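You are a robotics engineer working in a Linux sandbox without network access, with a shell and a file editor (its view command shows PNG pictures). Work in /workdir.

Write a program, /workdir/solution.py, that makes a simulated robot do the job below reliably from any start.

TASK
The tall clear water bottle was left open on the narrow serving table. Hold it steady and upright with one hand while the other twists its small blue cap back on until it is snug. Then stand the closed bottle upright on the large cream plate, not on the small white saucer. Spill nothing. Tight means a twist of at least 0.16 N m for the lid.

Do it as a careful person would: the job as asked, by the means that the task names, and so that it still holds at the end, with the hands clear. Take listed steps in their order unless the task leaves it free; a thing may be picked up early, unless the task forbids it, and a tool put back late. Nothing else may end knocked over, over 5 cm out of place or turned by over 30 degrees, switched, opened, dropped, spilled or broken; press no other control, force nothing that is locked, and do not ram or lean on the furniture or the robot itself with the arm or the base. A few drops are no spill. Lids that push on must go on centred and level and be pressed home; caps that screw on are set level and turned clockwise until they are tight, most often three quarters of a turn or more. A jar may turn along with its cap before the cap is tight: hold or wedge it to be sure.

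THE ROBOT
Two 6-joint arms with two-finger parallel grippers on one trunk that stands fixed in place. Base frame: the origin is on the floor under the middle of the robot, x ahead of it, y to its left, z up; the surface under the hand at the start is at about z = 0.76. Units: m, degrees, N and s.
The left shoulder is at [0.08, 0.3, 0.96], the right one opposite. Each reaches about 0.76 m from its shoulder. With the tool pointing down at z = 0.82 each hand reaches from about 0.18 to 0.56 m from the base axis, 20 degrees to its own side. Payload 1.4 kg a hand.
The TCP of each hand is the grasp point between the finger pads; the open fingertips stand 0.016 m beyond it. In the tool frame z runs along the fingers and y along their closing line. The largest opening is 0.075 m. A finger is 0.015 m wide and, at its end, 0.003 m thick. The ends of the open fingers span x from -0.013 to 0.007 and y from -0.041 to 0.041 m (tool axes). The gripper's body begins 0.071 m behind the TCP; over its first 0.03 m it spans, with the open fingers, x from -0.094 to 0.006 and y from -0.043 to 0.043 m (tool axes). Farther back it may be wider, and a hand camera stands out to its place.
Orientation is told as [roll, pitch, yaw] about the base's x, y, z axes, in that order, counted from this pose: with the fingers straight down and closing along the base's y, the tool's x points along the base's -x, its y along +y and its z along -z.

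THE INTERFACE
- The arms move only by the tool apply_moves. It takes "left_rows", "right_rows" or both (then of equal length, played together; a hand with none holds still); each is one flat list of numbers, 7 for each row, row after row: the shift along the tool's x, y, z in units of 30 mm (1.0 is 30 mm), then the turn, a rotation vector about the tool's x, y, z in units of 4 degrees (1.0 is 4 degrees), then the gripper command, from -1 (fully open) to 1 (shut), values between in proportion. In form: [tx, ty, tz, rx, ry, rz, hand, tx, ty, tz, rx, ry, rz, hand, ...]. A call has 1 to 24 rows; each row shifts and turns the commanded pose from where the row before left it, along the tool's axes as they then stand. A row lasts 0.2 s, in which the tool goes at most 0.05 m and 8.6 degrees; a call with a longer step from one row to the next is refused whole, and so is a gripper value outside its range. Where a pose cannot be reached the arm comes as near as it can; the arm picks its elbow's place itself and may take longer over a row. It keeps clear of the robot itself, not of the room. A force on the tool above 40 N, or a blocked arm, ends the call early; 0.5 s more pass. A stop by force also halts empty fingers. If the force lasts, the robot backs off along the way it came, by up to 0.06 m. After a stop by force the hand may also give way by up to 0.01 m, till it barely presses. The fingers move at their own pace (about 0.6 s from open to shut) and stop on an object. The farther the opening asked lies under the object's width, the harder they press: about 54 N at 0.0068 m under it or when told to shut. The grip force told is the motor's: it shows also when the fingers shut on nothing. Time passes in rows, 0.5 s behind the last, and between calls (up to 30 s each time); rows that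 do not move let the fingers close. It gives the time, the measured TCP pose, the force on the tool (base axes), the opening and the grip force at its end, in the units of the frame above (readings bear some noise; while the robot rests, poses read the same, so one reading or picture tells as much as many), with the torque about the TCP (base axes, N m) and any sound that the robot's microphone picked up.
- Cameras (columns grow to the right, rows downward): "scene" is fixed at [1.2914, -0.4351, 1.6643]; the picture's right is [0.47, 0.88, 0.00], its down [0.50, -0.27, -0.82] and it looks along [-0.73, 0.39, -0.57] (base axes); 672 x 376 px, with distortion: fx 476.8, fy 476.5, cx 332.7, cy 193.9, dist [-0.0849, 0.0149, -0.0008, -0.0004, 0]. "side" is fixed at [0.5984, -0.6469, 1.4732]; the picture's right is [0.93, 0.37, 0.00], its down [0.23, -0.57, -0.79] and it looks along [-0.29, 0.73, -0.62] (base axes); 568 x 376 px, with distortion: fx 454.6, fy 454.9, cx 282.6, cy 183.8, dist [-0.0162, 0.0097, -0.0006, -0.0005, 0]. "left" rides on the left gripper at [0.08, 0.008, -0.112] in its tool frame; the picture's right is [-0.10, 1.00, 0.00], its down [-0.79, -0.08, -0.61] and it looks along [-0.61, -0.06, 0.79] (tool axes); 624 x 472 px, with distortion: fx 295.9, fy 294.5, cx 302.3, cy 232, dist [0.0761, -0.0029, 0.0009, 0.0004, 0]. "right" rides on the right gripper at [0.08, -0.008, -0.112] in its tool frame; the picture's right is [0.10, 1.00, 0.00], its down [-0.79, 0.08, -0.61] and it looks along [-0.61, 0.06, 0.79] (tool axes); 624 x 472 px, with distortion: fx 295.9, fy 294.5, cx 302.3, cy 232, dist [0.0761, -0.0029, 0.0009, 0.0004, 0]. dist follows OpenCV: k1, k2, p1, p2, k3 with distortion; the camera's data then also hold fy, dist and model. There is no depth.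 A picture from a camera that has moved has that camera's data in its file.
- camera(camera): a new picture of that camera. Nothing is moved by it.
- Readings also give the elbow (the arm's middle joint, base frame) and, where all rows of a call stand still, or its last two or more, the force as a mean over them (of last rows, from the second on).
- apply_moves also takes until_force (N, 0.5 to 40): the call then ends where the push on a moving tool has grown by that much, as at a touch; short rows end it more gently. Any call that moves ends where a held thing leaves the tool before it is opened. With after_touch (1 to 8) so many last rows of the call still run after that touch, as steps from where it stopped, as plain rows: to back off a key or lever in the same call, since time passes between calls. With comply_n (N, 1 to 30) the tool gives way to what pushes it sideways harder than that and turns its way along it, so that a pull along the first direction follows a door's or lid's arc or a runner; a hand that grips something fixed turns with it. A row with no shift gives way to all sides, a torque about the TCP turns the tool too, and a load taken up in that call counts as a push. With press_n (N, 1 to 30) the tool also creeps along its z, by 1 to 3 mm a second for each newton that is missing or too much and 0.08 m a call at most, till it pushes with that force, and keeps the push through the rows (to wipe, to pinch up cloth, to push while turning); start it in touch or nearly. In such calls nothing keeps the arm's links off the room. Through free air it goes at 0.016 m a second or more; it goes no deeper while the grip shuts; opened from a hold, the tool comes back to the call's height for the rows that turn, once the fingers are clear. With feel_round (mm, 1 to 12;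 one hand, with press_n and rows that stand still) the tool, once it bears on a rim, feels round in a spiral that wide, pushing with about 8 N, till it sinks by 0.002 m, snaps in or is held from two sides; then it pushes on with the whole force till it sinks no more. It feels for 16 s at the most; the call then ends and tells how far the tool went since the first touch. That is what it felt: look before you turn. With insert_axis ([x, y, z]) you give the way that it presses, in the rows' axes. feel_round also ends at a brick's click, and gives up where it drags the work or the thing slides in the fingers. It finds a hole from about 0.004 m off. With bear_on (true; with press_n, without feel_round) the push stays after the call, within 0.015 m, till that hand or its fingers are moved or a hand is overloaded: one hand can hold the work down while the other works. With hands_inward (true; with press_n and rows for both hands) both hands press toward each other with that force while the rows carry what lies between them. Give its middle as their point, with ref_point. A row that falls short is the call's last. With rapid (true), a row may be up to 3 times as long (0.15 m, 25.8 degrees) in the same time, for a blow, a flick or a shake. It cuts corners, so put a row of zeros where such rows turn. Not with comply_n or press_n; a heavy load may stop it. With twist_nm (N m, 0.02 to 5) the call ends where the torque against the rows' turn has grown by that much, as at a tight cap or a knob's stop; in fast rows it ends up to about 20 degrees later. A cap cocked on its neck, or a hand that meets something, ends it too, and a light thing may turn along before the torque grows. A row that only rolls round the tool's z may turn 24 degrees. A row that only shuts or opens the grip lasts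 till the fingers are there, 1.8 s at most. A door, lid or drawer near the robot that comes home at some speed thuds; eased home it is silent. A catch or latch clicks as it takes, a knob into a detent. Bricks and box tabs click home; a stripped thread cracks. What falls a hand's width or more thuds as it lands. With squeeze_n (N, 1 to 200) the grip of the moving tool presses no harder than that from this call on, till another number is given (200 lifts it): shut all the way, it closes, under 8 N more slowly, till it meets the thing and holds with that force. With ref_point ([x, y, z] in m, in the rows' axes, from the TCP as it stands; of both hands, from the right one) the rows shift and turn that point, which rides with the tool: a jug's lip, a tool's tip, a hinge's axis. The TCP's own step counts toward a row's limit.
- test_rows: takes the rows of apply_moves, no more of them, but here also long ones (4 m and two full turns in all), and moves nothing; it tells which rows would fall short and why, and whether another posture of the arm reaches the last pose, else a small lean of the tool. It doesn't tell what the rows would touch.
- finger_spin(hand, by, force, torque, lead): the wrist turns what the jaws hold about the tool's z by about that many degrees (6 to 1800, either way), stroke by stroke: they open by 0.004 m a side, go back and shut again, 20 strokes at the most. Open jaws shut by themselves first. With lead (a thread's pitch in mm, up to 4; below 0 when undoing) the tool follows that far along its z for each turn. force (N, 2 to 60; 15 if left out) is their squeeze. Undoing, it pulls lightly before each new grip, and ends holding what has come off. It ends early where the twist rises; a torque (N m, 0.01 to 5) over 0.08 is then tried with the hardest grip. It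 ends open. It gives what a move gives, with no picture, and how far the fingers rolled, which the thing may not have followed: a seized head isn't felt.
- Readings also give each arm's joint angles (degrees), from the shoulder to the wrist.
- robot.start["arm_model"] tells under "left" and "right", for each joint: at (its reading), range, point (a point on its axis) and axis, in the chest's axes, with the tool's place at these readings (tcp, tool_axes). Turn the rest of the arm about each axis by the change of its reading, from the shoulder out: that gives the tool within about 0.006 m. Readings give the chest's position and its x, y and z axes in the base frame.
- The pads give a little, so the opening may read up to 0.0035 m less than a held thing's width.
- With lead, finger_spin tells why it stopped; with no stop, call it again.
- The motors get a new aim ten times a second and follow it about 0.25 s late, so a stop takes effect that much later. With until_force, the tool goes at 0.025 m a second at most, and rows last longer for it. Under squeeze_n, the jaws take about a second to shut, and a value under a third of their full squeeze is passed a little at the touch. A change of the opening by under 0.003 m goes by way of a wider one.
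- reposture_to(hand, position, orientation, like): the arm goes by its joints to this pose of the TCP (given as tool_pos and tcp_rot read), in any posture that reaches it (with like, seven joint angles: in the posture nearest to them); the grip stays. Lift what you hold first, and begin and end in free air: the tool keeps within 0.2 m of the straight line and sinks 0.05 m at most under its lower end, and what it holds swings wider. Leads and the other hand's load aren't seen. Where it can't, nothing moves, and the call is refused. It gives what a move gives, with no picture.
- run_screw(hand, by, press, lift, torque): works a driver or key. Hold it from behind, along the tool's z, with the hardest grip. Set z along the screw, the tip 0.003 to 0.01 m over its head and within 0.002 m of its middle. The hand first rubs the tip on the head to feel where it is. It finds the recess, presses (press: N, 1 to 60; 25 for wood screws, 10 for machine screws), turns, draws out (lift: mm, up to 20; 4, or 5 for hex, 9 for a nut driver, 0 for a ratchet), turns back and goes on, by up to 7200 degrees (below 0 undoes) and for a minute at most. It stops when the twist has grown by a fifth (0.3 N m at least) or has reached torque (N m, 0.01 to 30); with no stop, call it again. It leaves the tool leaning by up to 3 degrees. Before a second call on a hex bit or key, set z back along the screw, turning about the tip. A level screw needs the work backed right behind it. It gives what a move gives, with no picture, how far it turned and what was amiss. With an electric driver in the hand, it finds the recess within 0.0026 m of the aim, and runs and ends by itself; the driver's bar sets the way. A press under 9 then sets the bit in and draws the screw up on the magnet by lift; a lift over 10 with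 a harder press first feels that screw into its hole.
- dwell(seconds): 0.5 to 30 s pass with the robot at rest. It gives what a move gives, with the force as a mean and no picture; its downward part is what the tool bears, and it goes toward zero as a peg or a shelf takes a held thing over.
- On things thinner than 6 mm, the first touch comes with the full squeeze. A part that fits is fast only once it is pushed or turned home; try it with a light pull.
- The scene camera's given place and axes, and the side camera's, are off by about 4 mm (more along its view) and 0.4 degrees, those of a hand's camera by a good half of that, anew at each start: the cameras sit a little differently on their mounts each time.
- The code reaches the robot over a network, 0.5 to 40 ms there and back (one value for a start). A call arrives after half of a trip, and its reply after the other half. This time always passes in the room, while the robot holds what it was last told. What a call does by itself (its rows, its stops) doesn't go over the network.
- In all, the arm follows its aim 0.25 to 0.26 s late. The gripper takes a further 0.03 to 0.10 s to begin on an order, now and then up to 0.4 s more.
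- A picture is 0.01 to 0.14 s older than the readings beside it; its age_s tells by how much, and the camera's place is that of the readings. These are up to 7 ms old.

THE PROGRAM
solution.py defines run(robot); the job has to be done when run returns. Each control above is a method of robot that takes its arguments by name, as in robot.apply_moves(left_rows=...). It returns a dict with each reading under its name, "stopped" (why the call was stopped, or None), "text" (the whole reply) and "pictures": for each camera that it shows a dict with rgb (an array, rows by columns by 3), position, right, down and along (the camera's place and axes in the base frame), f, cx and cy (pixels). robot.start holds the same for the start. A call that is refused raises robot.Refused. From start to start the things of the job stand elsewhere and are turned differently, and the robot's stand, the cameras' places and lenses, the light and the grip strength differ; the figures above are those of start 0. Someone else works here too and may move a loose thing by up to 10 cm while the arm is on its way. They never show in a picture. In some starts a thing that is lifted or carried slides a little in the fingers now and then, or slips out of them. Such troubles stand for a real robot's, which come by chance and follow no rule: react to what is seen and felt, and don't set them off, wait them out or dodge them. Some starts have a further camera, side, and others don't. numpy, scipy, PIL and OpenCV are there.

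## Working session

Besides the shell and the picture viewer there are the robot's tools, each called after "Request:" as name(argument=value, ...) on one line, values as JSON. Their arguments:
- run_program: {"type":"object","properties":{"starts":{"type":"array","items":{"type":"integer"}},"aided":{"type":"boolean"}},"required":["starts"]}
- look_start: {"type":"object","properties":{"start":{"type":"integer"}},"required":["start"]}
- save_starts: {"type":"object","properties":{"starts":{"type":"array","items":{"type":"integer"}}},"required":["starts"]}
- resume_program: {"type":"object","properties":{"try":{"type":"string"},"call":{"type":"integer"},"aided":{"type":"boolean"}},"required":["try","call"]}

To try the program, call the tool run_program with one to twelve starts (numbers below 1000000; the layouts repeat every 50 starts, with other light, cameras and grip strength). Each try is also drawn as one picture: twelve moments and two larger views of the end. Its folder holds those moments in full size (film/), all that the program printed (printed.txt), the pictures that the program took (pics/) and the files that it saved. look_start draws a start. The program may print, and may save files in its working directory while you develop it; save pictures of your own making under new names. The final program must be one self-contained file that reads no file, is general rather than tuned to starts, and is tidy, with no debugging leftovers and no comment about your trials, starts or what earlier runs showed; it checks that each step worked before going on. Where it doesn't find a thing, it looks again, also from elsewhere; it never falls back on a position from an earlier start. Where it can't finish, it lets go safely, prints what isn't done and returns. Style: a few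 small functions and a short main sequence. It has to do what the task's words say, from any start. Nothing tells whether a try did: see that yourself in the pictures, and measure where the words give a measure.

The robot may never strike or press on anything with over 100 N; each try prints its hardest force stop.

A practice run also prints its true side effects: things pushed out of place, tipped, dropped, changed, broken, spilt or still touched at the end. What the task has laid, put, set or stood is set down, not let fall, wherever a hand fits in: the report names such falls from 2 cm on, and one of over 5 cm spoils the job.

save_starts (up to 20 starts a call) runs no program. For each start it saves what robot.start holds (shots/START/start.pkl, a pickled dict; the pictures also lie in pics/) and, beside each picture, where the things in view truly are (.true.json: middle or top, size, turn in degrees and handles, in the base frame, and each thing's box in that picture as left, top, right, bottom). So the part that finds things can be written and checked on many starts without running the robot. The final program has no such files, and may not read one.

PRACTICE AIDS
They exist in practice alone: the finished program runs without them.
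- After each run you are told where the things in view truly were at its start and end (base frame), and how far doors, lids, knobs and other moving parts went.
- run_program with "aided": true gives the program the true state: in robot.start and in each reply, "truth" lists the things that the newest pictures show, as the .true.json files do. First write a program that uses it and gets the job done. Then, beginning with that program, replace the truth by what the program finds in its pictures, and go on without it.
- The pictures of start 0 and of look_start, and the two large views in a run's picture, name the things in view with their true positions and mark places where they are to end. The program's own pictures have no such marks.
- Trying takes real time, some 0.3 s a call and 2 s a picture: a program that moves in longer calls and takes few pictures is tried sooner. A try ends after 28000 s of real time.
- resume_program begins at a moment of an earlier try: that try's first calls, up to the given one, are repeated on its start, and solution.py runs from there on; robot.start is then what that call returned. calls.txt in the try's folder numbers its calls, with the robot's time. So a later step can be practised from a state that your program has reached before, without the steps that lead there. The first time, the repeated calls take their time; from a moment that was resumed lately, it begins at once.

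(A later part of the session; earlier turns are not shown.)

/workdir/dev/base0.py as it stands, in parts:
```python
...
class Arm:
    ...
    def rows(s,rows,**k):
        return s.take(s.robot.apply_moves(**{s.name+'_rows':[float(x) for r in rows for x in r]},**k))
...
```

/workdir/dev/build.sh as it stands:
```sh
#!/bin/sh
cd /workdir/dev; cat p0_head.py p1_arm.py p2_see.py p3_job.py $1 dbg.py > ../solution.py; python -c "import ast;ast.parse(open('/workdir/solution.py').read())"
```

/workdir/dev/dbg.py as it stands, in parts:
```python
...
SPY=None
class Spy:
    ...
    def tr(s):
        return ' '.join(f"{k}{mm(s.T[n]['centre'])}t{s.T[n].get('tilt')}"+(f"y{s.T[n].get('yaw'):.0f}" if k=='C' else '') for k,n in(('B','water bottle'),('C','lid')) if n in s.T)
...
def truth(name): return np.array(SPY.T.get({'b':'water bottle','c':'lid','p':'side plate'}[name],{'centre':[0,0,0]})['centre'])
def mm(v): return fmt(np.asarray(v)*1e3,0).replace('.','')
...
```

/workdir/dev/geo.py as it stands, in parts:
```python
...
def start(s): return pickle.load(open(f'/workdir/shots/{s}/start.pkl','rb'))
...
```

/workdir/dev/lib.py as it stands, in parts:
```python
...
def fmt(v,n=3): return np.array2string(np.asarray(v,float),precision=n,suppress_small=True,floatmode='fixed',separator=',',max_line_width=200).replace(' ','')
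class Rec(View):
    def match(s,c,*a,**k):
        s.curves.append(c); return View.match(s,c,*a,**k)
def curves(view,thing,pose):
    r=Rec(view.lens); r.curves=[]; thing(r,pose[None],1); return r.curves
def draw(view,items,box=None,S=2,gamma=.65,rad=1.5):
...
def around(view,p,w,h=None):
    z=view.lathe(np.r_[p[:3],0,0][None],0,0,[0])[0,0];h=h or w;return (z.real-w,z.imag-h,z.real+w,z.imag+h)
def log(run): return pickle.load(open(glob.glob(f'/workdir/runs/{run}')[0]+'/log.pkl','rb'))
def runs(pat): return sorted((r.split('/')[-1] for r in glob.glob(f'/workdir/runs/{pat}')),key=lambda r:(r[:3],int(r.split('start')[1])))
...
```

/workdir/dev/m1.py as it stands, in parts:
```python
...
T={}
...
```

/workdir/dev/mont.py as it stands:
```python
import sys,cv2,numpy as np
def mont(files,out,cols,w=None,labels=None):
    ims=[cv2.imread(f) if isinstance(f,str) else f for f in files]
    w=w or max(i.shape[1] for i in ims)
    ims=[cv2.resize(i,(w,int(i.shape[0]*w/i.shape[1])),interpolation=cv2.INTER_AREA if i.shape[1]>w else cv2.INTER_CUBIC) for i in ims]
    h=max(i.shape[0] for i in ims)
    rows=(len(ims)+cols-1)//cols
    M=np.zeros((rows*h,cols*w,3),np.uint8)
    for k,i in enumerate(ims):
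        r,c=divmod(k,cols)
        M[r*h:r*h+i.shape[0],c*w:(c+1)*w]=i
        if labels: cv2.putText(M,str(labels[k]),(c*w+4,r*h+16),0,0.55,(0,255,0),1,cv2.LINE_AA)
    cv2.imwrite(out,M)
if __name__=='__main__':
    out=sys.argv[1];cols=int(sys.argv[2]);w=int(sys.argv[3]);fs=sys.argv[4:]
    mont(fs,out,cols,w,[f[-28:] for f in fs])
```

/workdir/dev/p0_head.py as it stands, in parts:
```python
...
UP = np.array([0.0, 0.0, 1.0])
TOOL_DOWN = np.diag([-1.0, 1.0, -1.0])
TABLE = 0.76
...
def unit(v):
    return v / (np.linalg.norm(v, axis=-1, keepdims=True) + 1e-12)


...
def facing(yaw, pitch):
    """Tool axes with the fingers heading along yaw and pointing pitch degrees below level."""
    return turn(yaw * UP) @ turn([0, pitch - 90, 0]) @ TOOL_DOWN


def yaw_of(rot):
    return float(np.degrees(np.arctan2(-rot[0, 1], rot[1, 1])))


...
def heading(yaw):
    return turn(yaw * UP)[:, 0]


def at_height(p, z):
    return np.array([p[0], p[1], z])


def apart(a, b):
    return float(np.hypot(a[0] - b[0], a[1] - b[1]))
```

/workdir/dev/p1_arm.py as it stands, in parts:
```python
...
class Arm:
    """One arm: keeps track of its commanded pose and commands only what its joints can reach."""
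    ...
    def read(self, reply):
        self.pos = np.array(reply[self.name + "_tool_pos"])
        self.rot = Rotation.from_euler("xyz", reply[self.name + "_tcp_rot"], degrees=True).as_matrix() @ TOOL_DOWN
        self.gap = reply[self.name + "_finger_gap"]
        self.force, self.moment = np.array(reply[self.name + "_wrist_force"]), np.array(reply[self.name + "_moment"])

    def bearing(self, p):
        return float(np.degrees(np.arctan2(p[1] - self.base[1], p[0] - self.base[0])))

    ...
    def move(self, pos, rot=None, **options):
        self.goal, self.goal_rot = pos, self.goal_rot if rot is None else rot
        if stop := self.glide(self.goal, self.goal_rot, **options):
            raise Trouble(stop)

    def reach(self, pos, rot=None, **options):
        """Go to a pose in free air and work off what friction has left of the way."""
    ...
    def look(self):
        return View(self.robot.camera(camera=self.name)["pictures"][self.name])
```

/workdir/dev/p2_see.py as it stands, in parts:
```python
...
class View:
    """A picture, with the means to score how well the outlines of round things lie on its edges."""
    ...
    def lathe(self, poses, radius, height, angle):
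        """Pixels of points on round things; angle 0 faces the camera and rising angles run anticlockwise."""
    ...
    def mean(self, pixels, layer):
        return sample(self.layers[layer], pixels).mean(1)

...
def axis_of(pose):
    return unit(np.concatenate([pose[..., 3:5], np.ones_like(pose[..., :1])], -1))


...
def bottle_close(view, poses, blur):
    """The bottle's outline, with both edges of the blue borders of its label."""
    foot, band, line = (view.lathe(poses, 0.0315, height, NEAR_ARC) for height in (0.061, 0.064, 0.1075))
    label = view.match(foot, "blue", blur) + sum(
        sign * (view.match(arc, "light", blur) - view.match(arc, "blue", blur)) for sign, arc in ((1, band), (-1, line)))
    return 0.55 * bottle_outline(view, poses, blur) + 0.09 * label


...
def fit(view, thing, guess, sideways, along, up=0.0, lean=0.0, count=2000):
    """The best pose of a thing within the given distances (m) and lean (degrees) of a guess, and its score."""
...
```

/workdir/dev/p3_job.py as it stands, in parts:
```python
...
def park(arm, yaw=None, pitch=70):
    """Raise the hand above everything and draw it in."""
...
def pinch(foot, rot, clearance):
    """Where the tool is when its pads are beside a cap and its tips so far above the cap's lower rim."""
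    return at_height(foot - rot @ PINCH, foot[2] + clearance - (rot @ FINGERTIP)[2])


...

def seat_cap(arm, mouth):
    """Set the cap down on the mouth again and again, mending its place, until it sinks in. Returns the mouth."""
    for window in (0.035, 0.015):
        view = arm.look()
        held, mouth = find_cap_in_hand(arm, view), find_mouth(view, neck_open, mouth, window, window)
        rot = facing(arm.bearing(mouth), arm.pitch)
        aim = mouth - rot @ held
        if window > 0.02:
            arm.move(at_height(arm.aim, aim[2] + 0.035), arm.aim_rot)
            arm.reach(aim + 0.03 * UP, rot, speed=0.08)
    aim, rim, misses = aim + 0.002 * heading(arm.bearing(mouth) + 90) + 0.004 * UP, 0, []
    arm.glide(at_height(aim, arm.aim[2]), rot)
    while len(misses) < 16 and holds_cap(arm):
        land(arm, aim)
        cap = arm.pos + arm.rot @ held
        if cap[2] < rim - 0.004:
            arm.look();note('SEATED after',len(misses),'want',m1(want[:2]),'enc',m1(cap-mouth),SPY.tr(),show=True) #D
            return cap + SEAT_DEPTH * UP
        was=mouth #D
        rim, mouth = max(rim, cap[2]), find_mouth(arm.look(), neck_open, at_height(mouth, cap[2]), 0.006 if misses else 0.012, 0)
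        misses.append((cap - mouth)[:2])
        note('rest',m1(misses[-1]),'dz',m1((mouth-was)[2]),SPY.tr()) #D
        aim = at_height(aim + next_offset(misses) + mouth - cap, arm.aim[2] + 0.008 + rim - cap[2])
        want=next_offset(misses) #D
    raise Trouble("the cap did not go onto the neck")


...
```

View /workdir/dev/o.png

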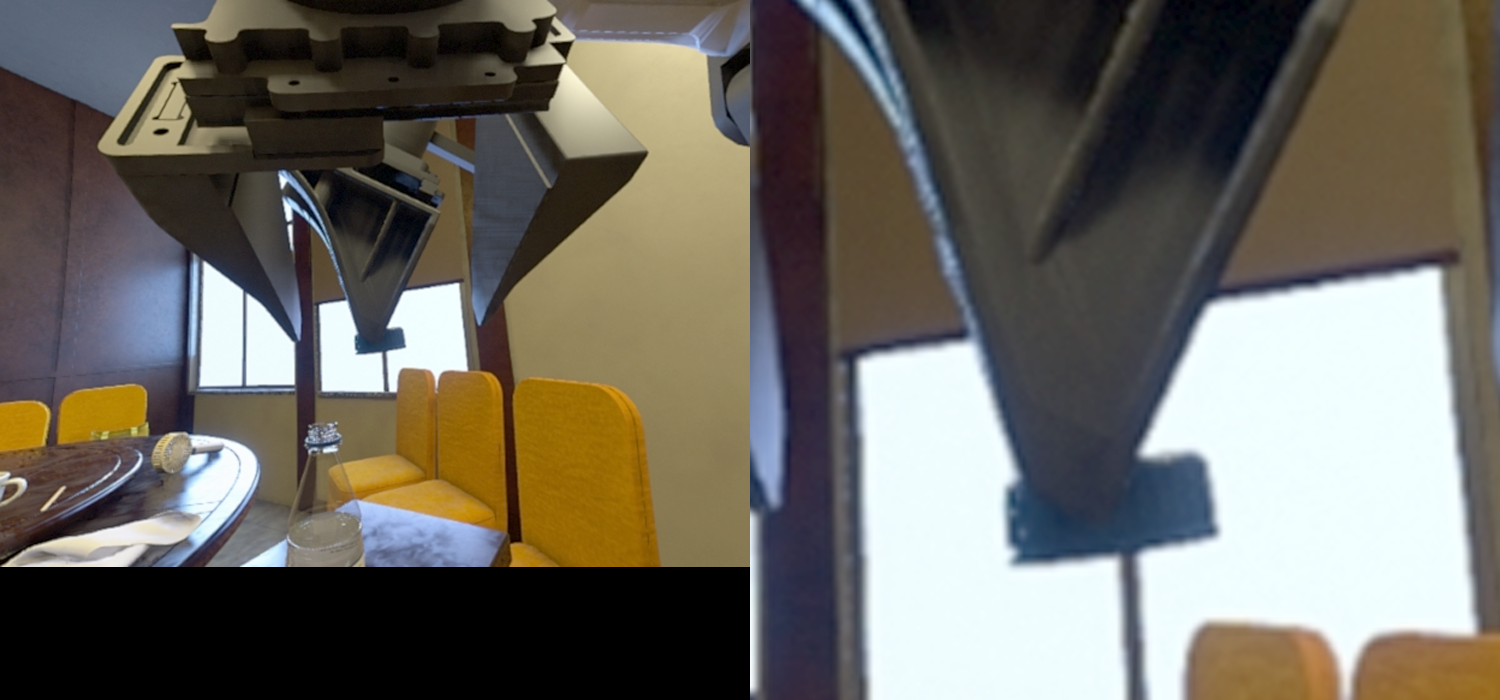

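```bash
cd /workdir/dev; ls ../runs | tr '\n' ' '; echo; cat > t23.py <<'E'
from lib import *
exec(open('p3_job.py').read())
def note(*a,**k): pass
out=[]
for run in runs('02[0-3]_*')+runs('01[5-9]_*'):
    try: L=log(run)
    except Exception: continue
    idx=[i for i,l in enumerate(L) if l[0]=='take_cap' and l[1]=='right']
    if len(idx)<4: continue
    idx=idx[:4]; P=[];O=[]
    c=np.array(L[idx[0]][2]['T']['lid']['centre']); pose=np.r_[c[:2],TABLE,0,0]
    for i in idx[::-1]:
        v=View(L[i][2]['pictures']['right'])
        pose,s=fit(v,cap_lying,pose*[1,1,1,0,0],*([.03]*3 if not P else [.012]*3),7,count=4000)
        P.append(pose[:3]);O.append(v.origin)
    P,O=np.array(P),np.array(O); rng=np.linalg.norm(P-O,axis=1); ray=unit(P-O)
    # O + k (P-O) constant
    A=(P-O)-(P-O).mean(0); b=-(O-O.mean(0)); w=ray.mean(0)
    k=((A@w)@(b@w))/((A@w)@(A@w))
    print(run,fmt(rng*1e3,0),'k',round(k,3),fmt((P-P[0])@w*1e3,1)); out.append(k)
print(np.mean(out),np.median(out),np.std(out))
E
timeout 500 python t23.py; grep -h "cap low" ../runs/02[0-3]*/notes.txt | cut -c1-40 | tr '\n' ' '
```

```text
004_start5 005_start5 006_start5 007_start5 008_start0 008_start13 008_start2 008_start24 008_start28 008_start33 009_start50 009_start51 009_start52 009_start53 009_start54 009_start55 009_start56 009_start57 009_start58 009_start59 009_start60 009_start61 010_start63 010_start67 010_start74 010_start76 010_start78 010_start94 010_start96 010_start98 011_start102 011_start105 011_start128 011_start133 012_start133 013_start133 014_start133 015_start105 016_start102 017_start105 018_start102 019_start105 020_start102 021_start105 022_start102 023_start150 023_start151 023_start152 023_start153 023_start154 023_start155 024_start152 
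023_start150 [162.,165.,197.,273.] k 0.97 [0.0,1.0,2.8,3.7]
023_start151 [162.,171.,206.,278.] k 1.023 [0.0,2.1,1.5,-1.6]
023_start152 [161.,166.,190.,263.] k 1.005 [0.0,0.0,0.2,-0.4]
023_start153 [162.,174.,211.,280.] k 1.076 [0.0,0.1,-4.9,-8.4]
023_start154 [160.,172.,205.,275.] k 1.07 [0.0,0.8,-3.9,-7.2]
023_start155 [164.,170.,207.,282.] k 0.973 [0.0,0.1,3.4,3.2]
1.0195261109515918 1.0136870700672238 0.04215290166206763
[59 p16] cap low [-0,-0,3] B[449,-39,867 [170 p43] cap low [-1,0,2] B[477,-157,86 [60 p16] cap low [-0,0,4] B[415,-203,867 [90 p22] cap low [-1,-0,4] B[516,-132,86 [185 p49] cap low [0,0,5] B[445,-179,867 [342 p83] cap low [1,0,6] B[443,-101,867 [67 p17] cap low [-1,0,3] B[498,-99,866] [57 p16] cap low [-0,-0,2] B[360,-134,86 
```

```bash
cd /workdir/dev; cat > t23.py <<'E'
from lib import *
exec(open('p3_job.py').read())
def note(*a,**k): pass
out=[]
for run in runs('023_*')+runs('011_*')+runs('010_*')+runs('009_*'):
  try: L=log(run)
  except Exception: continue
  ii=[i for i,l in enumerate(L) if 'cap' in l[0] and l[0] not in('seat_cap',) and l[1]=='right']
  if run[:3]!='023': print(run,sorted(set(l[0] for l in L))); continue
  for g in range(0,len(ii)-3,4):
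    idx=ii[g:g+4]; P=[];O=[];Ls=[]
    c=np.array(L[idx[0]][2]['T']['lid']['centre']); pose=np.r_[c[:2],TABLE,0,0]
    for i in idx[::-1]:
        v=View(L[i][2]['pictures']['right'])
        pose,s=fit(v,cap_lying,pose*[1,1,1,0,0],*([.03]*3 if not P else [.012]*3),7,count=4000)
        P.append(pose[:3]);O.append(v.origin);Ls.append(pose[3:])
    P,O=np.array(P),np.array(O); rng=np.linalg.norm(P-O,axis=1)
    Rm=Rotation.align_vectors(UP,axis_of(np.r_[0,0,0,np.mean(Ls,0)]))[0].as_matrix(); D=(P-O)@Rm.T; P=O+D
    A=D-D.mean(0); b=-(O-O.mean(0)); w=unit(D).mean(0)
    k=((A@w)@(b@w))/((A@w)@(A@w))
    print(run,fmt(rng*1e3,0),'k',round(k,3),fmt((P-P[0])@w*1e3,1),fmt(np.degrees(Ls).T,1).replace('\n','')); out.append(k)
print(np.mean(out),np.median(out),np.std(out))
E
timeout 500 python t23.py | cut -c1-200
```

```text
023_start150 [162.,165.,197.,273.] k 0.984 [0.0,0.7,1.4,2.1] [[-1.5,-1.6,-2.3,-4.2],[-1.5,-0.0,-0.7,-1.1]]
023_start150 [163.,167.,197.,268.] k 1.01 [0.0,-0.0,1.3,-1.0] [[-1.5,-1.1,-3.6,-1.7],[1.2,2.4,4.4,3.6]]
023_start151 [162.,171.,206.,278.] k 1.011 [0.0,2.3,2.8,-0.2] [[5.3,2.9,0.1,2.1],[-2.1,-1.0,-1.2,0.2]]
023_start152 [161.,166.,190.,263.] k 1.019 [0.0,-0.1,-0.7,-1.9] [[-0.9,-1.6,-2.1,-1.4],[-1.1,-0.3,-1.4,-3.8]]
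023_start153 [162.,174.,211.,280.] k 1.036 [0.0,0.2,-2.0,-3.9] [[5.8,4.6,6.8,4.9],[-1.4,-2.7,-3.7,-6.7]]
023_start153 [163.,173.,213.,281.] k 1.009 [0.0,-1.2,-2.2,-1.4] [[6.1,5.5,6.0,5.5],[-2.6,-1.1,-2.1,0.8]]
023_start154 [160.,172.,205.,275.] k 1.034 [0.0,1.0,-1.3,-3.3] [[4.2,4.1,5.3,4.8],[0.5,-0.0,0.1,3.0]]
023_start155 [164.,170.,207.,282.] k 0.962 [0.0,0.3,4.8,4.5] [[3.5,4.5,4.3,-1.8],[2.6,1.3,1.1,-0.3]]
011_start102 ['run', 'survey', 'take_bottle', 'take_cap']
011_start105 ['run', 'survey', 'take_bottle', 'take_cap']
011_start128 ['run', 'survey', 'take_bottle', 'take_cap']
011_start133 ['run', 'survey', 'take_bottle', 'take_cap']
010_start63 ['run']
010_start67 ['run']
010_start74 ['run']
010_start76 ['run']
010_start78 ['run']
010_start94 ['run']
010_start96 ['run']
010_start98 ['run']
009_start50 ['run']
009_start51 ['run']
009_start52 ['run']
009_start53 ['run']
009_start54 ['run']
009_start55 ['run']
009_start56 ['run']
009_start57 ['run']
009_start58 ['run']
009_start59 ['run']
009_start60 ['run']
009_start61 ['run']
1.0081649296118695 1.0102595616458028 0.023163805779389604
```

```bash
cd /workdir/dev; cat > t24.py <<'E'
from lib import *
exec(open('p3_job.py').read())
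def note(*a,**k): pass
def rotof(r,a='right'): return Rotation.from_euler('xyz',r[a+'_tcp_rot'],degrees=True).as_matrix()@TOOL_DOWN
def px(v,P): return v.lathe(np.c_[P,np.zeros((len(P),2))],0,0,[0])
L=log('024_start152'); who,cam,r=L[0]; v=View(r['pictures'][cam]); R=r['reply']; pos=np.array(R['right_tool_pos']); rot=rotof(R); g=R['right_finger_gap']/2
guess=pos-pinch(np.zeros(3),rot,0.003); way=heading(yaw_of(rot)); ims=[]
for th in (cap_lying,cap_held):
    cap,s=fit(v,th,np.r_[guess,0,0],.005,.009,.009,12)
    print(s,'cap in tool',fmt(rot.T@(cap[:3]-pos)*1e3,1),'along',(cap[:3]-pos)@way,'down',pos[2]-cap[2],fmt(np.degrees(cap[3:]),1),'range',np.linalg.norm(cap[:3]-v.origin))
    tips=np.array([[x,sy*g,.016] for sy in(1,-1) for x in np.linspace(-.007,.007,3)]+[[0,sy*g,z] for sy in(1,-1) for z in (0,)])
    ims.append(draw(v,[(curves(v,th,cap),(0,0,255)),([px(v,pos+tips@rot.T)],(0,255,0))],around(v,cap,52,52),S=7,rad=2))
v2=View(L[1][2]['pictures']['left']); 
tips=np.array([[x,sy*(g+.001),.016] for sy in(1,-1) for x in np.linspace(-.007,.007,3)]+[[0,sy*g,z] for sy in(1,-1) for z in (0,-.02)])
im=draw(v2,[([px(v2,pos+tips@rot.T)],(0,255,0))],(255,150,355,250),S=7,gamma=.45,rad=3)[::-1,::-1]
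mont(ims+[np.ascontiguousarray(im)],'o.png',3,600)
print(v.origin-pos, rot.T@(v.origin-pos))
E
python t24.py
```

```text
0.9314667582511902 cap in tool [6.8,2.2,25.3] along 0.005641820789865055 down 0.025591467276739 [4.1,0.8] range 0.15562314317969553
0.7340599298477173 cap in tool [10.4,1.9,19.8] along -0.00014381132666688049 down 0.02236379575501135 [8.9,4.8] range 0.149018079911273
[-0.0951 -0.077   0.0627] [ 0.07955636 -0.00788833 -0.11186089]
```

View /workdir/dev/o.png

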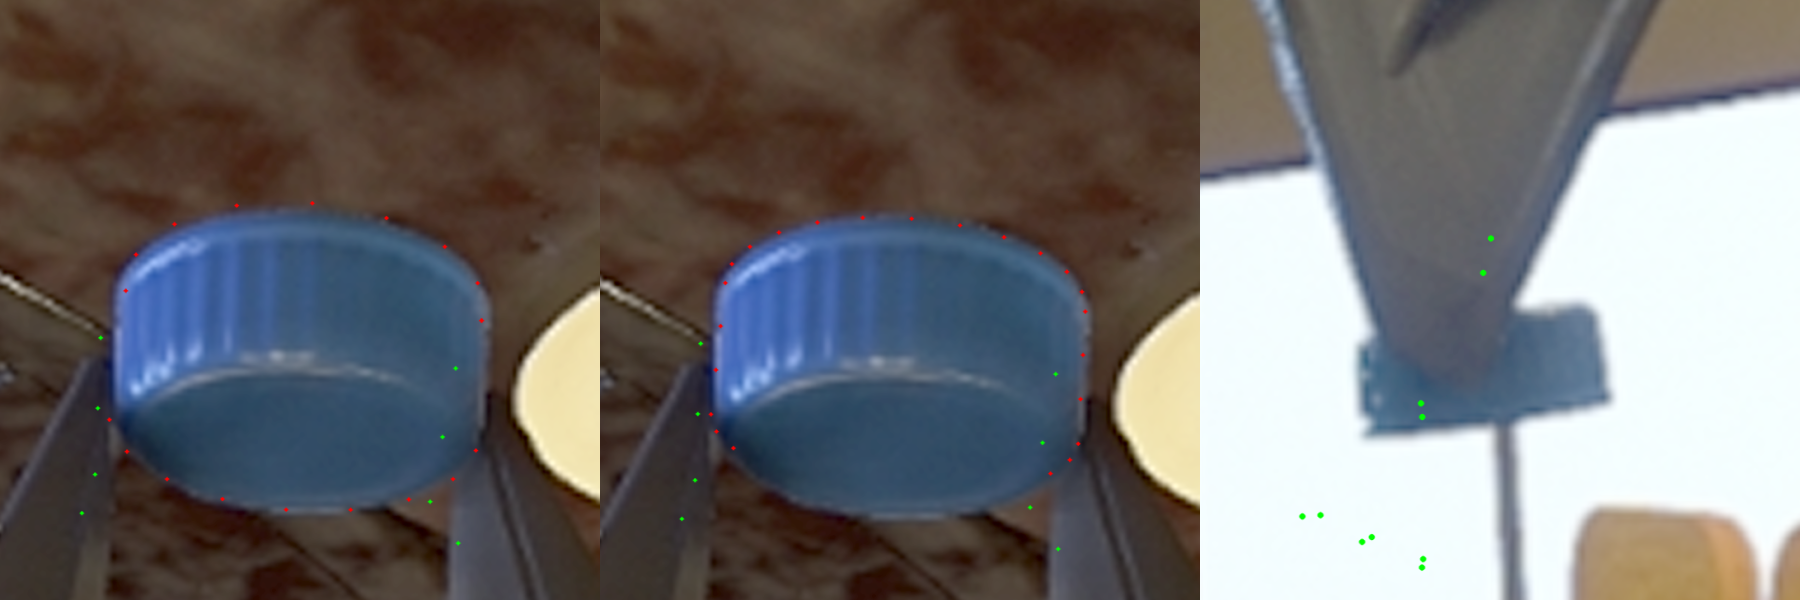

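```bash
cd /workdir/dev; cat > x_side.py <<'E'

def run(robot):
    robot.start.update(robot.dwell(seconds=.5))
    L,R=Arm(robot,'left'),Arm(robot,'right'); R.grip=1; L.grip=-1
    park(R); park(L)
    m=at_height(truth('b'),.973)+[-.008,-.010,.02]; yaw=L.bearing(m)
    for back,up in ((.2,0.0),(.14,-.005),(.12,-.005),(.12,-.012)):
        rot=facing(yaw,38); cam=m-back*heading(yaw)+up*UP
        L.reach(cam-rot@np.array([.08,.008,-.112]),rot); v=L.look()
        if back==.2:
            p,s=fit(v,bottle_close,np.r_[m-.213*UP,0,0],.03,.03,.03,7); m=p[:3]+.213*axis_of(p); note(s,mm(m),np.degrees(p[3:]),show=True)
    L.move(L.aim-.1*heading(yaw)); park(L)
    p=np.array([.40,-.06,1.06]); yaw=R.bearing(p)
    R.reach(p,facing(yaw,56))
    for back in (.215,.18,.165):
        rot=facing(yaw-90,14); cam=p-back*heading(yaw-90)-.032*UP
        L.reach(cam-rot@np.array([.08,.008,-.112]),rot); L.look(); note(mm(L.pos-L.goal),SPY.tr(),show=True)
E
./build.sh x_side.py
```

```text
(no output)
```

Request:
resume_program(try="023_start152", call=97, aided=true)

```text
start 152: the program ran to its end; ended at 202 s after 45 calls; force stops 0; side effects: water bottle/cap is still touched; picture: runs/025_start152/film.png
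truly, at the start (base frame, m): water bottle middle [0.504, -0.282, 0.866], turned 118.0 degrees; side plate middle [0.582, 0.335, 0.77], turned 47.0 degrees; lid middle [0.63, -0.293, 0.766], turned -90.0 degrees
truly, at the end (base frame, m): water bottle middle [0.516, -0.136, 0.866], turned 120.0 degrees; side plate middle [0.582, 0.335, 0.77], turned 47.0 degrees; lid middle [0.403, -0.058, 1.038], turned -63.0 degrees
[10 p0] 0.37 [512,-151,995] [-0.914,-1.306]
[36 p4] [-0,-0,-2] B[516,-136,866]t0 C[403,-58,1039]t5y-63
[41 p5] [1,-0,1] B[516,-136,866]t0 C[403,-58,1039]t5y-63
[45 p6] [-1,-0,-0] B[516,-136,866]t0 C[403,-58,1038]t5y-63
```

```bash
cd /workdir/dev; python - <<'E'
exec(open('/workdir/dev/lib.py').read())
L=log('025_start152')
ims=[]
for i in (1,2,3,5,6):
    v=View(L[i][2]['pictures']['left'])
    ims.append(np.ascontiguousarray(draw(v,[],S=1)[::-1,::-1]))
mont(ims,'o.png',3,520)
E
```

```text
(no output)
```

View /workdir/dev/o.png

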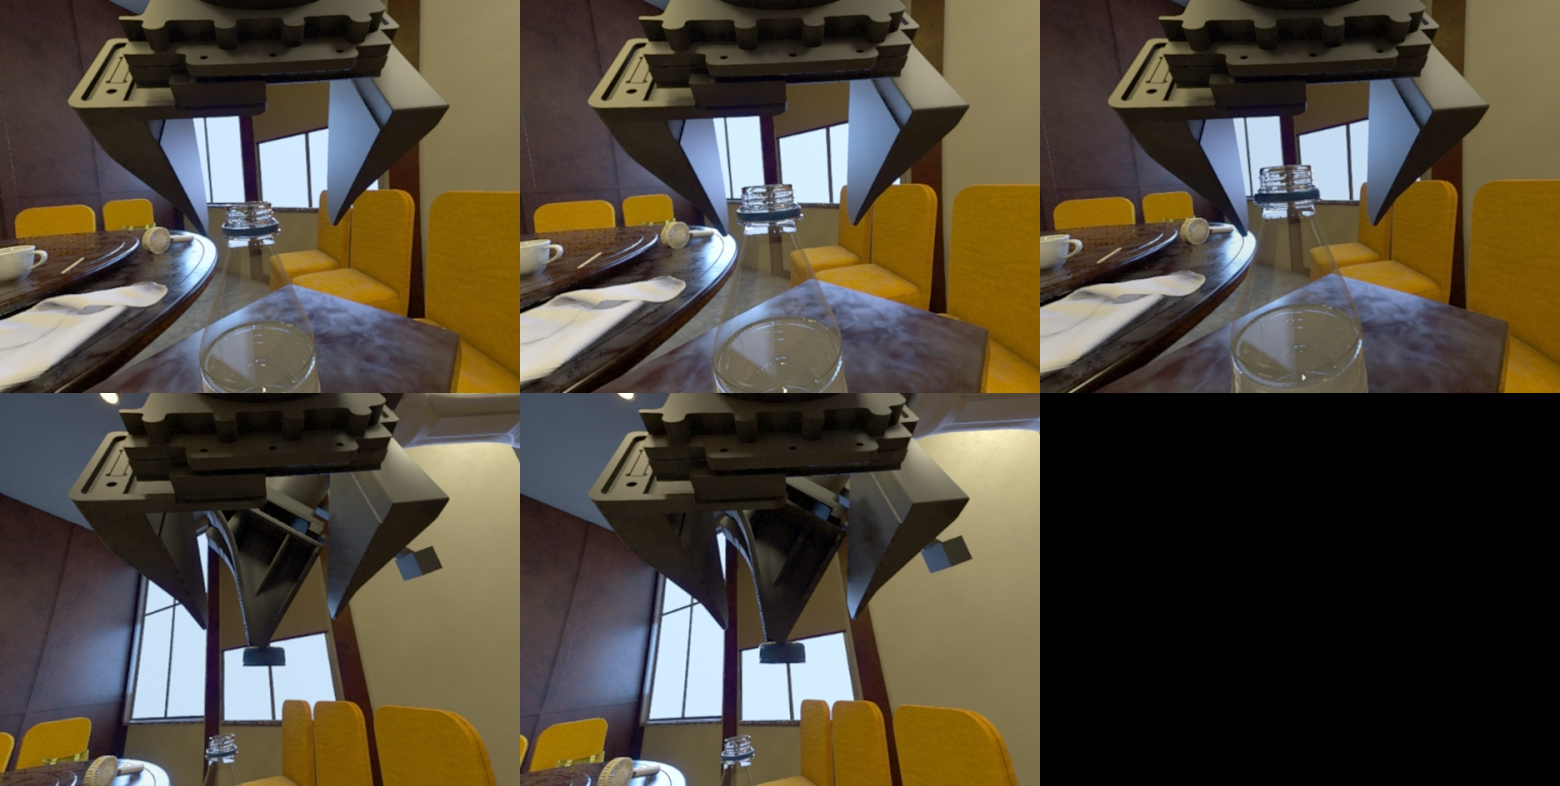

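```bash
cd /workdir/dev; python - <<'E'
exec(open('/workdir/dev/lib.py').read())
L=log('025_start152')
ims=[]
def rect(v,c,half,S,ang):
    im=v.lens['rgb'][:,:,::-1].copy()
    M=cv2.getRotationMatrix2D(c,180+ang,S); M[:,2]+=np.array([half*S,half*S*.75])-c
    o=cv2.warpAffine(im,M,(2*half*S,int(1.5*half*S)),flags=cv2.INTER_CUBIC)
    o=(255*(o/255)**.6).astype(np.uint8)
    for x in range(0,o.shape[1],50): cv2.line(o,(x,0),(x,8),(0,255,0))
    for y in range(0,o.shape[0],50): cv2.line(o,(0,y),(8,y),(0,255,0))
    return o
for i,c in ((2,(623-249*1.2,471-205*1.2)),(3,(623-246*1.2,471-188*1.2)),(5,(623-264*1.2,471-262*1.2)),(6,(623-262*1.2,471-259*1.2))):
    v=View(L[i][2]['pictures']['left']); ims.append(rect(v,np.array(c),40,10,-4 if i<4 else 0))
mont(ims,'o.png',2,800)
E
```

```text
(no output)
```

View /workdir/dev/o.png

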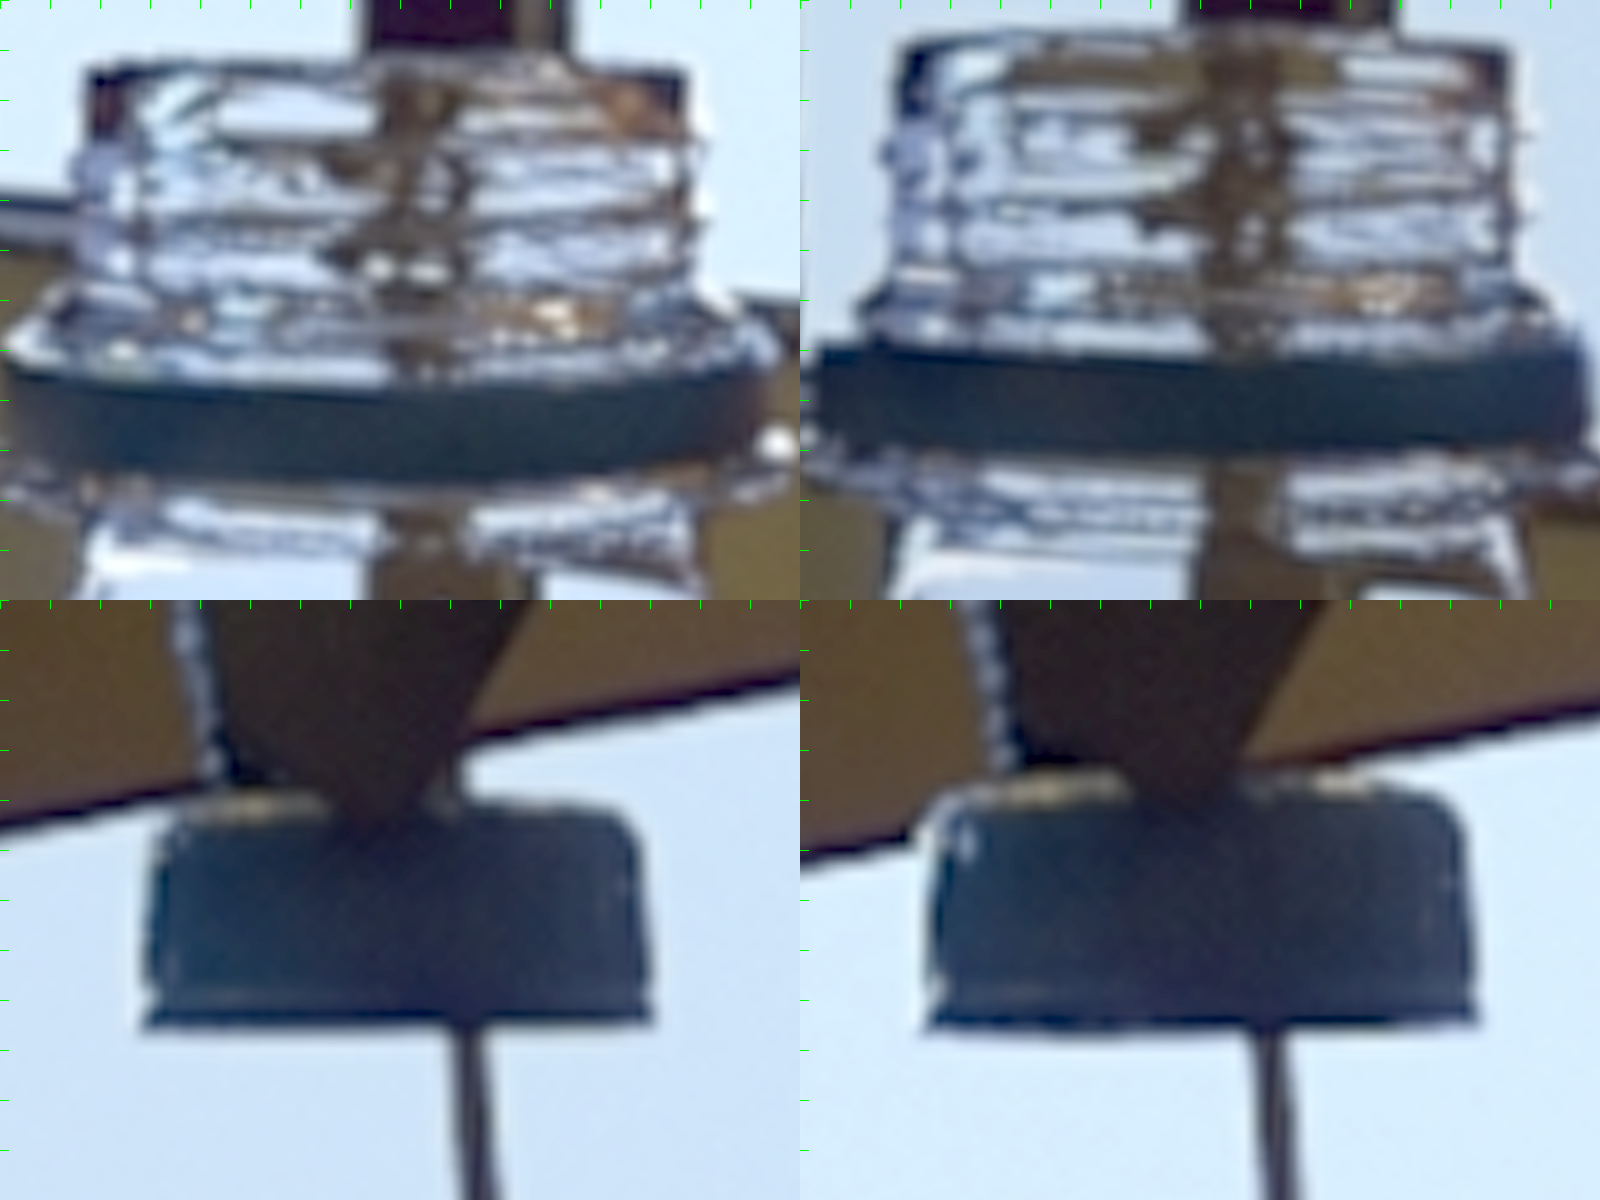

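```bash
cd /workdir/dev; cat > m2.py <<'E'
def cap_outline(view, poses):
    angle = np.r_[np.linspace(-84, 84, 13), [84] * 3, np.linspace(100, 260, 13), [-84] * 4]
    radius, height = (np.interp(range(33), [12, 15, 18, 26, 29, 32], values)
                      for values in ([0.016, 0.0158, 0.0152, 0.0152, 0.0158, 0.016], [0, 0.0112, 0.0125, 0.0125, 0.0112, 0]))
    return view.lathe(poses, radius, height, angle)
def cap_t(view, poses, blur): return view.match(cap_outline(view, poses), "tint", blur, faint=0.15)
def cap_b(view, poses, blur): return view.match(cap_outline(view, poses), "blue", blur, faint=0.25)
def ring2(view, poses, blur, layer='tint', faint=.15):
    inner = view.lathe(poses, 0.0144, -0.0123, np.linspace(-100, 100, 17))
    angle = np.r_[-115, -100, [-85] * 3, np.linspace(-85, 85, 13), [85] * 3, 100, 115]
    height = np.interp(range(len(angle)), [2, 5, 17, 20], [-.0123, -.0159, -.0159, -.0123])
    return (view.match(view.lathe(poses, .016, height, angle), layer, blur, faint=faint) - view.match(inner, layer, blur, faint=faint)) / 2
def body2(view, poses, blur):
    foot = poses - np.c_[0.213 * axis_of(poses), np.zeros((len(poses), 2))]
    return 0.5 * ring2(view, poses, blur) + 0.5 * bottle_close(view, foot, blur)
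E
cat > t25.py <<'E'
from lib import *
exec(open('p3_job.py').read()); exec(open('m2.py').read())
def rotof(r,a='right'): return Rotation.from_euler('xyz',r[a+'_tcp_rot'],degrees=True).as_matrix()@TOOL_DOWN
ims=[]
for run in runs('023_*'):
    L=log(run); rows=[]
    for i,(who,cam,r) in enumerate(L):
        if who!='seat_cap' or run.endswith('154'): continue
        T=r['T']; c=np.array(T['lid']['centre']); b=np.array(T['water bottle']['centre'])
        if not .9785<c[2]<.9825 or apart(c,b)>.007: continue
        v=View(r['pictures'][cam]); R=r['reply']; pos=np.array(R['right_tool_pos']); rot=rotof(R); way=heading(yaw_of(rot)); F=np.array([way,np.cross(UP,way),UP])
        guess=pos-pinch(np.zeros(3),rot,0.005); row=[i,*(F@(c-b))[:2]*1e3,T['lid']['tilt']]
        for th in (cap_t,cap_b):
            cap,s=fit(v,th,np.r_[guess,0,0],.005,.008,.008,10,count=1500)
            row+=[s,*(F@(cap[:3]-pos))[[0,2]]*1e3,*np.degrees(F[:2,:2]@cap[3:])]
            if th is cap_t:
                m,s=fit(v,ring2,cap,.008,.008,0,count=800); row+=[s,*(F@(cap-m)[:3])[:2]*1e3]
                m2,s=fit(v,body2,m,.003,.005,.005,8,count=1500); row+=[s,*(F@(cap-m2)[:3])*1e3,*np.degrees(F[:2,:2]@m2[3:])]
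                if len(rows)==1: ims.append(draw(v,[(curves(v,th,cap),(0,0,255)),(curves(v,body2,m2),(0,255,0))],around(v,cap-[0,0,.05,0,0],70,140),S=4))
        rows.append(row)
        if len(rows)==9: break
    print(run,'i true(al,ac) tilt | s al dn leanal leanac | s off | s off3 lean | blue cap')
    for row in rows: print(' '.join(f'{x:5.1f}' if abs(x)>1 or j not in(4,9,12,18) else f'{x:5.2f}' for j,x in enumerate(row)))
mont(ims,'o.png',5,380)
E
timeout 570 python t25.py
```

```text
023_start150 i true(al,ac) tilt | s al dn leanal leanac | s off | s off3 lean | blue cap
 19.0  -2.5   5.1   1.0  0.54   6.2 -29.8   8.7  -0.7  0.60  -4.4   5.9  0.41   1.5   5.1  -6.6  -3.3   2.2  0.51   4.7 -28.7   9.6  -0.6
 20.0  -4.4  -0.6   1.0  0.59   0.7 -27.6 -19.2  -2.7  0.49  -7.7   0.4  0.42  -6.4  -0.3  -3.4  -6.2   1.3  0.55   0.6 -27.5 -17.6   1.9
 21.0  -2.2  -0.3   1.0  0.53   1.7 -34.7  -2.5   0.6  0.06   1.5   2.4  0.16   4.8   3.3  -2.0 -11.9   0.2  0.51   0.4 -33.3  -1.9   1.1
 22.0  -3.2  -3.1   1.0  0.51  -0.0 -27.7 -21.7  -7.0  0.44  -6.7   0.3  0.42  -4.6  -0.8  -4.9  -6.3   0.8  0.51  -0.9 -26.9 -21.9  -6.3
 23.0  -3.5  -0.9   0.0  0.54   1.8 -34.4   1.8  -3.0  0.09  -3.1  -2.9  0.42  -7.3  -0.9  -7.1  -4.9   1.7  0.50   1.1 -33.7   2.2  -2.5
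 24.0  -4.1   0.4   1.0  0.50   6.1 -29.8   8.0   2.2  0.58  -5.8   1.4  0.42  -0.3   1.3  -5.9  -2.7   1.3  0.49   4.8 -28.8   9.0   2.1
 25.0  -5.1  -2.5   1.0  0.57   2.3 -28.5 -22.3  -7.5  0.42  -7.4   0.3  0.42  -4.0  -1.1  -5.9  -6.4   0.9  0.53   1.1 -28.0 -18.1  -6.5
 26.0  -1.6  -1.6   1.0  0.54   1.6 -35.2  -6.6  -4.8  0.42 -11.6  -1.4  0.44  -4.7  -0.6  -8.1  -3.4   1.4  0.50  -0.7 -33.3  -2.9  -3.2
 27.0  -4.1   0.4   1.0  0.53   6.8 -30.3   7.5   0.7  0.62  -5.5   1.8  0.43   1.6   1.7  -7.7  -2.8   1.2  0.48   4.4 -28.1   9.2   2.8
023_start151 i true(al,ac) tilt | s al dn leanal leanac | s off | s off3 lean | blue cap
 20.0  -1.5  -1.7   1.0  0.56   8.3 -23.9  -4.3   0.9  0.55   0.3  -1.8  0.43   3.1  -1.0  -4.3  -3.1  -1.8  0.63   7.5 -23.2  -1.5  -4.0
 21.0  -1.0   0.3   1.0  0.56   7.9 -24.3  -3.9   0.9  0.56   1.1   0.5  0.43   3.0   0.9  -2.9  -3.0  -0.8  0.63   6.8 -23.3  -1.6  -0.9
 22.0  -1.9   0.5   1.0  0.55   8.0 -23.8  -3.7   0.9  0.55   0.1   0.1  0.42   1.6   0.8  -2.6  -2.9  -1.6  0.62   7.3 -23.3  -1.9  -1.0
023_start152 i true(al,ac) tilt | s al dn leanal leanac | s off | s off3 lean | blue cap
 39.0  -4.7  -1.6   8.0  0.65   3.6 -25.2   6.5   1.3  0.64  -3.4  -1.9  0.43  -2.4  -1.2  -0.9  -3.6  -2.2  0.60   0.9 -23.9   9.1   0.7
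 40.0  -1.9   0.6   7.0  0.66   3.6 -25.5   6.2   0.8  0.68  -0.8   0.1  0.45   0.8   0.7  -1.5  -3.3  -2.2  0.61   1.3 -24.5   8.7   0.6
 41.0  -6.0   0.9   7.0  0.65   3.6 -25.2   6.3   0.9  0.65  -4.4   0.5  0.43  -2.8   1.0  -1.5  -0.9  -1.7  0.60   1.3 -24.3   8.8   0.1
 42.0  -3.2  -0.0   7.0  0.64   3.5 -25.4   6.2   1.4  0.65  -1.7  -1.1  0.44   0.5  -0.4  -2.0  -3.6  -2.3  0.61   1.1 -24.2   8.4   1.5
 43.0  -4.7   1.6   7.0  0.68   3.7 -25.2   6.5   0.8  0.69  -3.0   0.7  0.45  -2.0   1.1  -0.8  -3.5  -1.5  0.60   1.2 -24.1   9.2   0.4
 44.0  -4.1   0.3   7.0  0.67   3.4 -25.2   6.5   1.3  0.67  -2.7  -1.1  0.45  -1.4  -0.3  -1.1  -3.4  -2.2  0.60   0.8 -23.9   8.8   1.1
 45.0  -2.9   0.9   7.0  0.67   3.1 -25.1   6.8   0.8  0.68  -1.9   0.6  0.45  -1.3   1.1  -0.4  -3.4  -1.8  0.61   0.3 -23.8   9.5   0.4
 46.0  -1.9  -2.5   7.0  0.65   4.0 -25.2   5.7   1.5  0.67  -1.1  -3.1  0.44   0.3  -2.3  -1.4  -3.3  -2.4  0.60   1.9 -24.4   8.3   0.1
 47.0  -5.1   0.6   7.0  0.67   3.6 -25.2   6.4   0.9  0.67  -4.1   0.4  0.44  -2.9   0.9  -1.1  -0.6  -1.6  0.60   1.1 -24.1   8.8   0.3
023_start153 i true(al,ac) tilt | s al dn leanal leanac | s off | s off3 lean | blue cap
 53.0  -5.6  -1.5   3.0  0.49   4.6 -32.3   2.0  -7.2  0.08   2.3  -5.3  0.17   2.1  -5.8   2.7  -0.2   1.6  0.53   6.2 -21.8   1.8   1.2
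 54.0  -4.8   1.4   3.0  0.49   2.1 -32.9  12.3  -1.7  0.10  -1.1  -6.5  0.15  -3.8  -8.0   5.8   0.7   2.4  0.54   6.0 -21.7   2.3   0.6
 55.0  -3.8   1.1   3.0  0.50   1.5 -33.0  11.2  -0.8  0.10  -0.9  -6.4  0.16  -0.5  -6.5   2.7   0.5   1.8  0.55   6.0 -21.7   2.4   0.6
 56.0  -2.6   1.8   2.0  0.48   1.8 -34.7  12.4  -1.7  0.10  -1.3  -7.0  0.15  -3.3  -6.9   7.0   1.9   2.0  0.54   5.1 -21.5   3.4   0.8
 57.0  -5.6  -1.5   3.0  0.50   1.7 -31.5   6.8  -5.8  0.09  -0.3  -6.1  0.16   1.5  -6.6  -0.1  -0.2   1.3  0.53   3.5 -20.7   3.4   1.7
 58.0  -4.1   0.2   3.0  0.52   1.8 -33.9   9.1  -0.5  0.11   0.1  -6.4  0.16  -1.4  -6.8   4.1   1.9   1.6  0.53   4.8 -21.7   2.5   0.1
 59.0  -4.5   2.4   3.0  0.51   4.4 -21.6   2.3  -0.8  0.64  -2.6   2.6  0.43   0.7   2.8  -4.4   5.3  -2.0  0.55   3.7 -21.0   3.6   0.0
 61.0  -5.8   1.7   3.0  0.50   4.6 -21.9   2.4  -1.0  0.61  -3.8   1.7  0.41  -2.3   2.0  -2.3   6.3  -2.5  0.55   3.9 -21.2   3.3   1.9
 62.0  -4.7  -1.8   3.0  0.52   2.4 -31.5   1.4  -5.4  0.11   1.0  -6.4  0.17   3.0  -6.3  -1.0   0.8   0.8  0.53   4.2 -21.1   2.8   1.9
023_start154 i true(al,ac) tilt | s al dn leanal leanac | s off | s off3 lean | blue cap
023_start155 i true(al,ac) tilt | s al dn leanal leanac | s off | s off3 lean | blue cap
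 19.0  -3.0   2.8   1.0  0.61   7.4 -23.8  -4.1  -1.9  0.50  -1.0   5.2  0.39  -1.6   4.3   0.8  -1.9   2.6  0.66   6.3 -23.0  -0.8  -0.1
 20.0  -1.0  -1.7   1.0  0.58   7.9 -24.1  -5.1  -3.4  0.47   0.8  -0.0  0.39   3.1  -1.0  -4.1  -2.3   2.4  0.67   7.5 -23.6  -4.4   1.2
```

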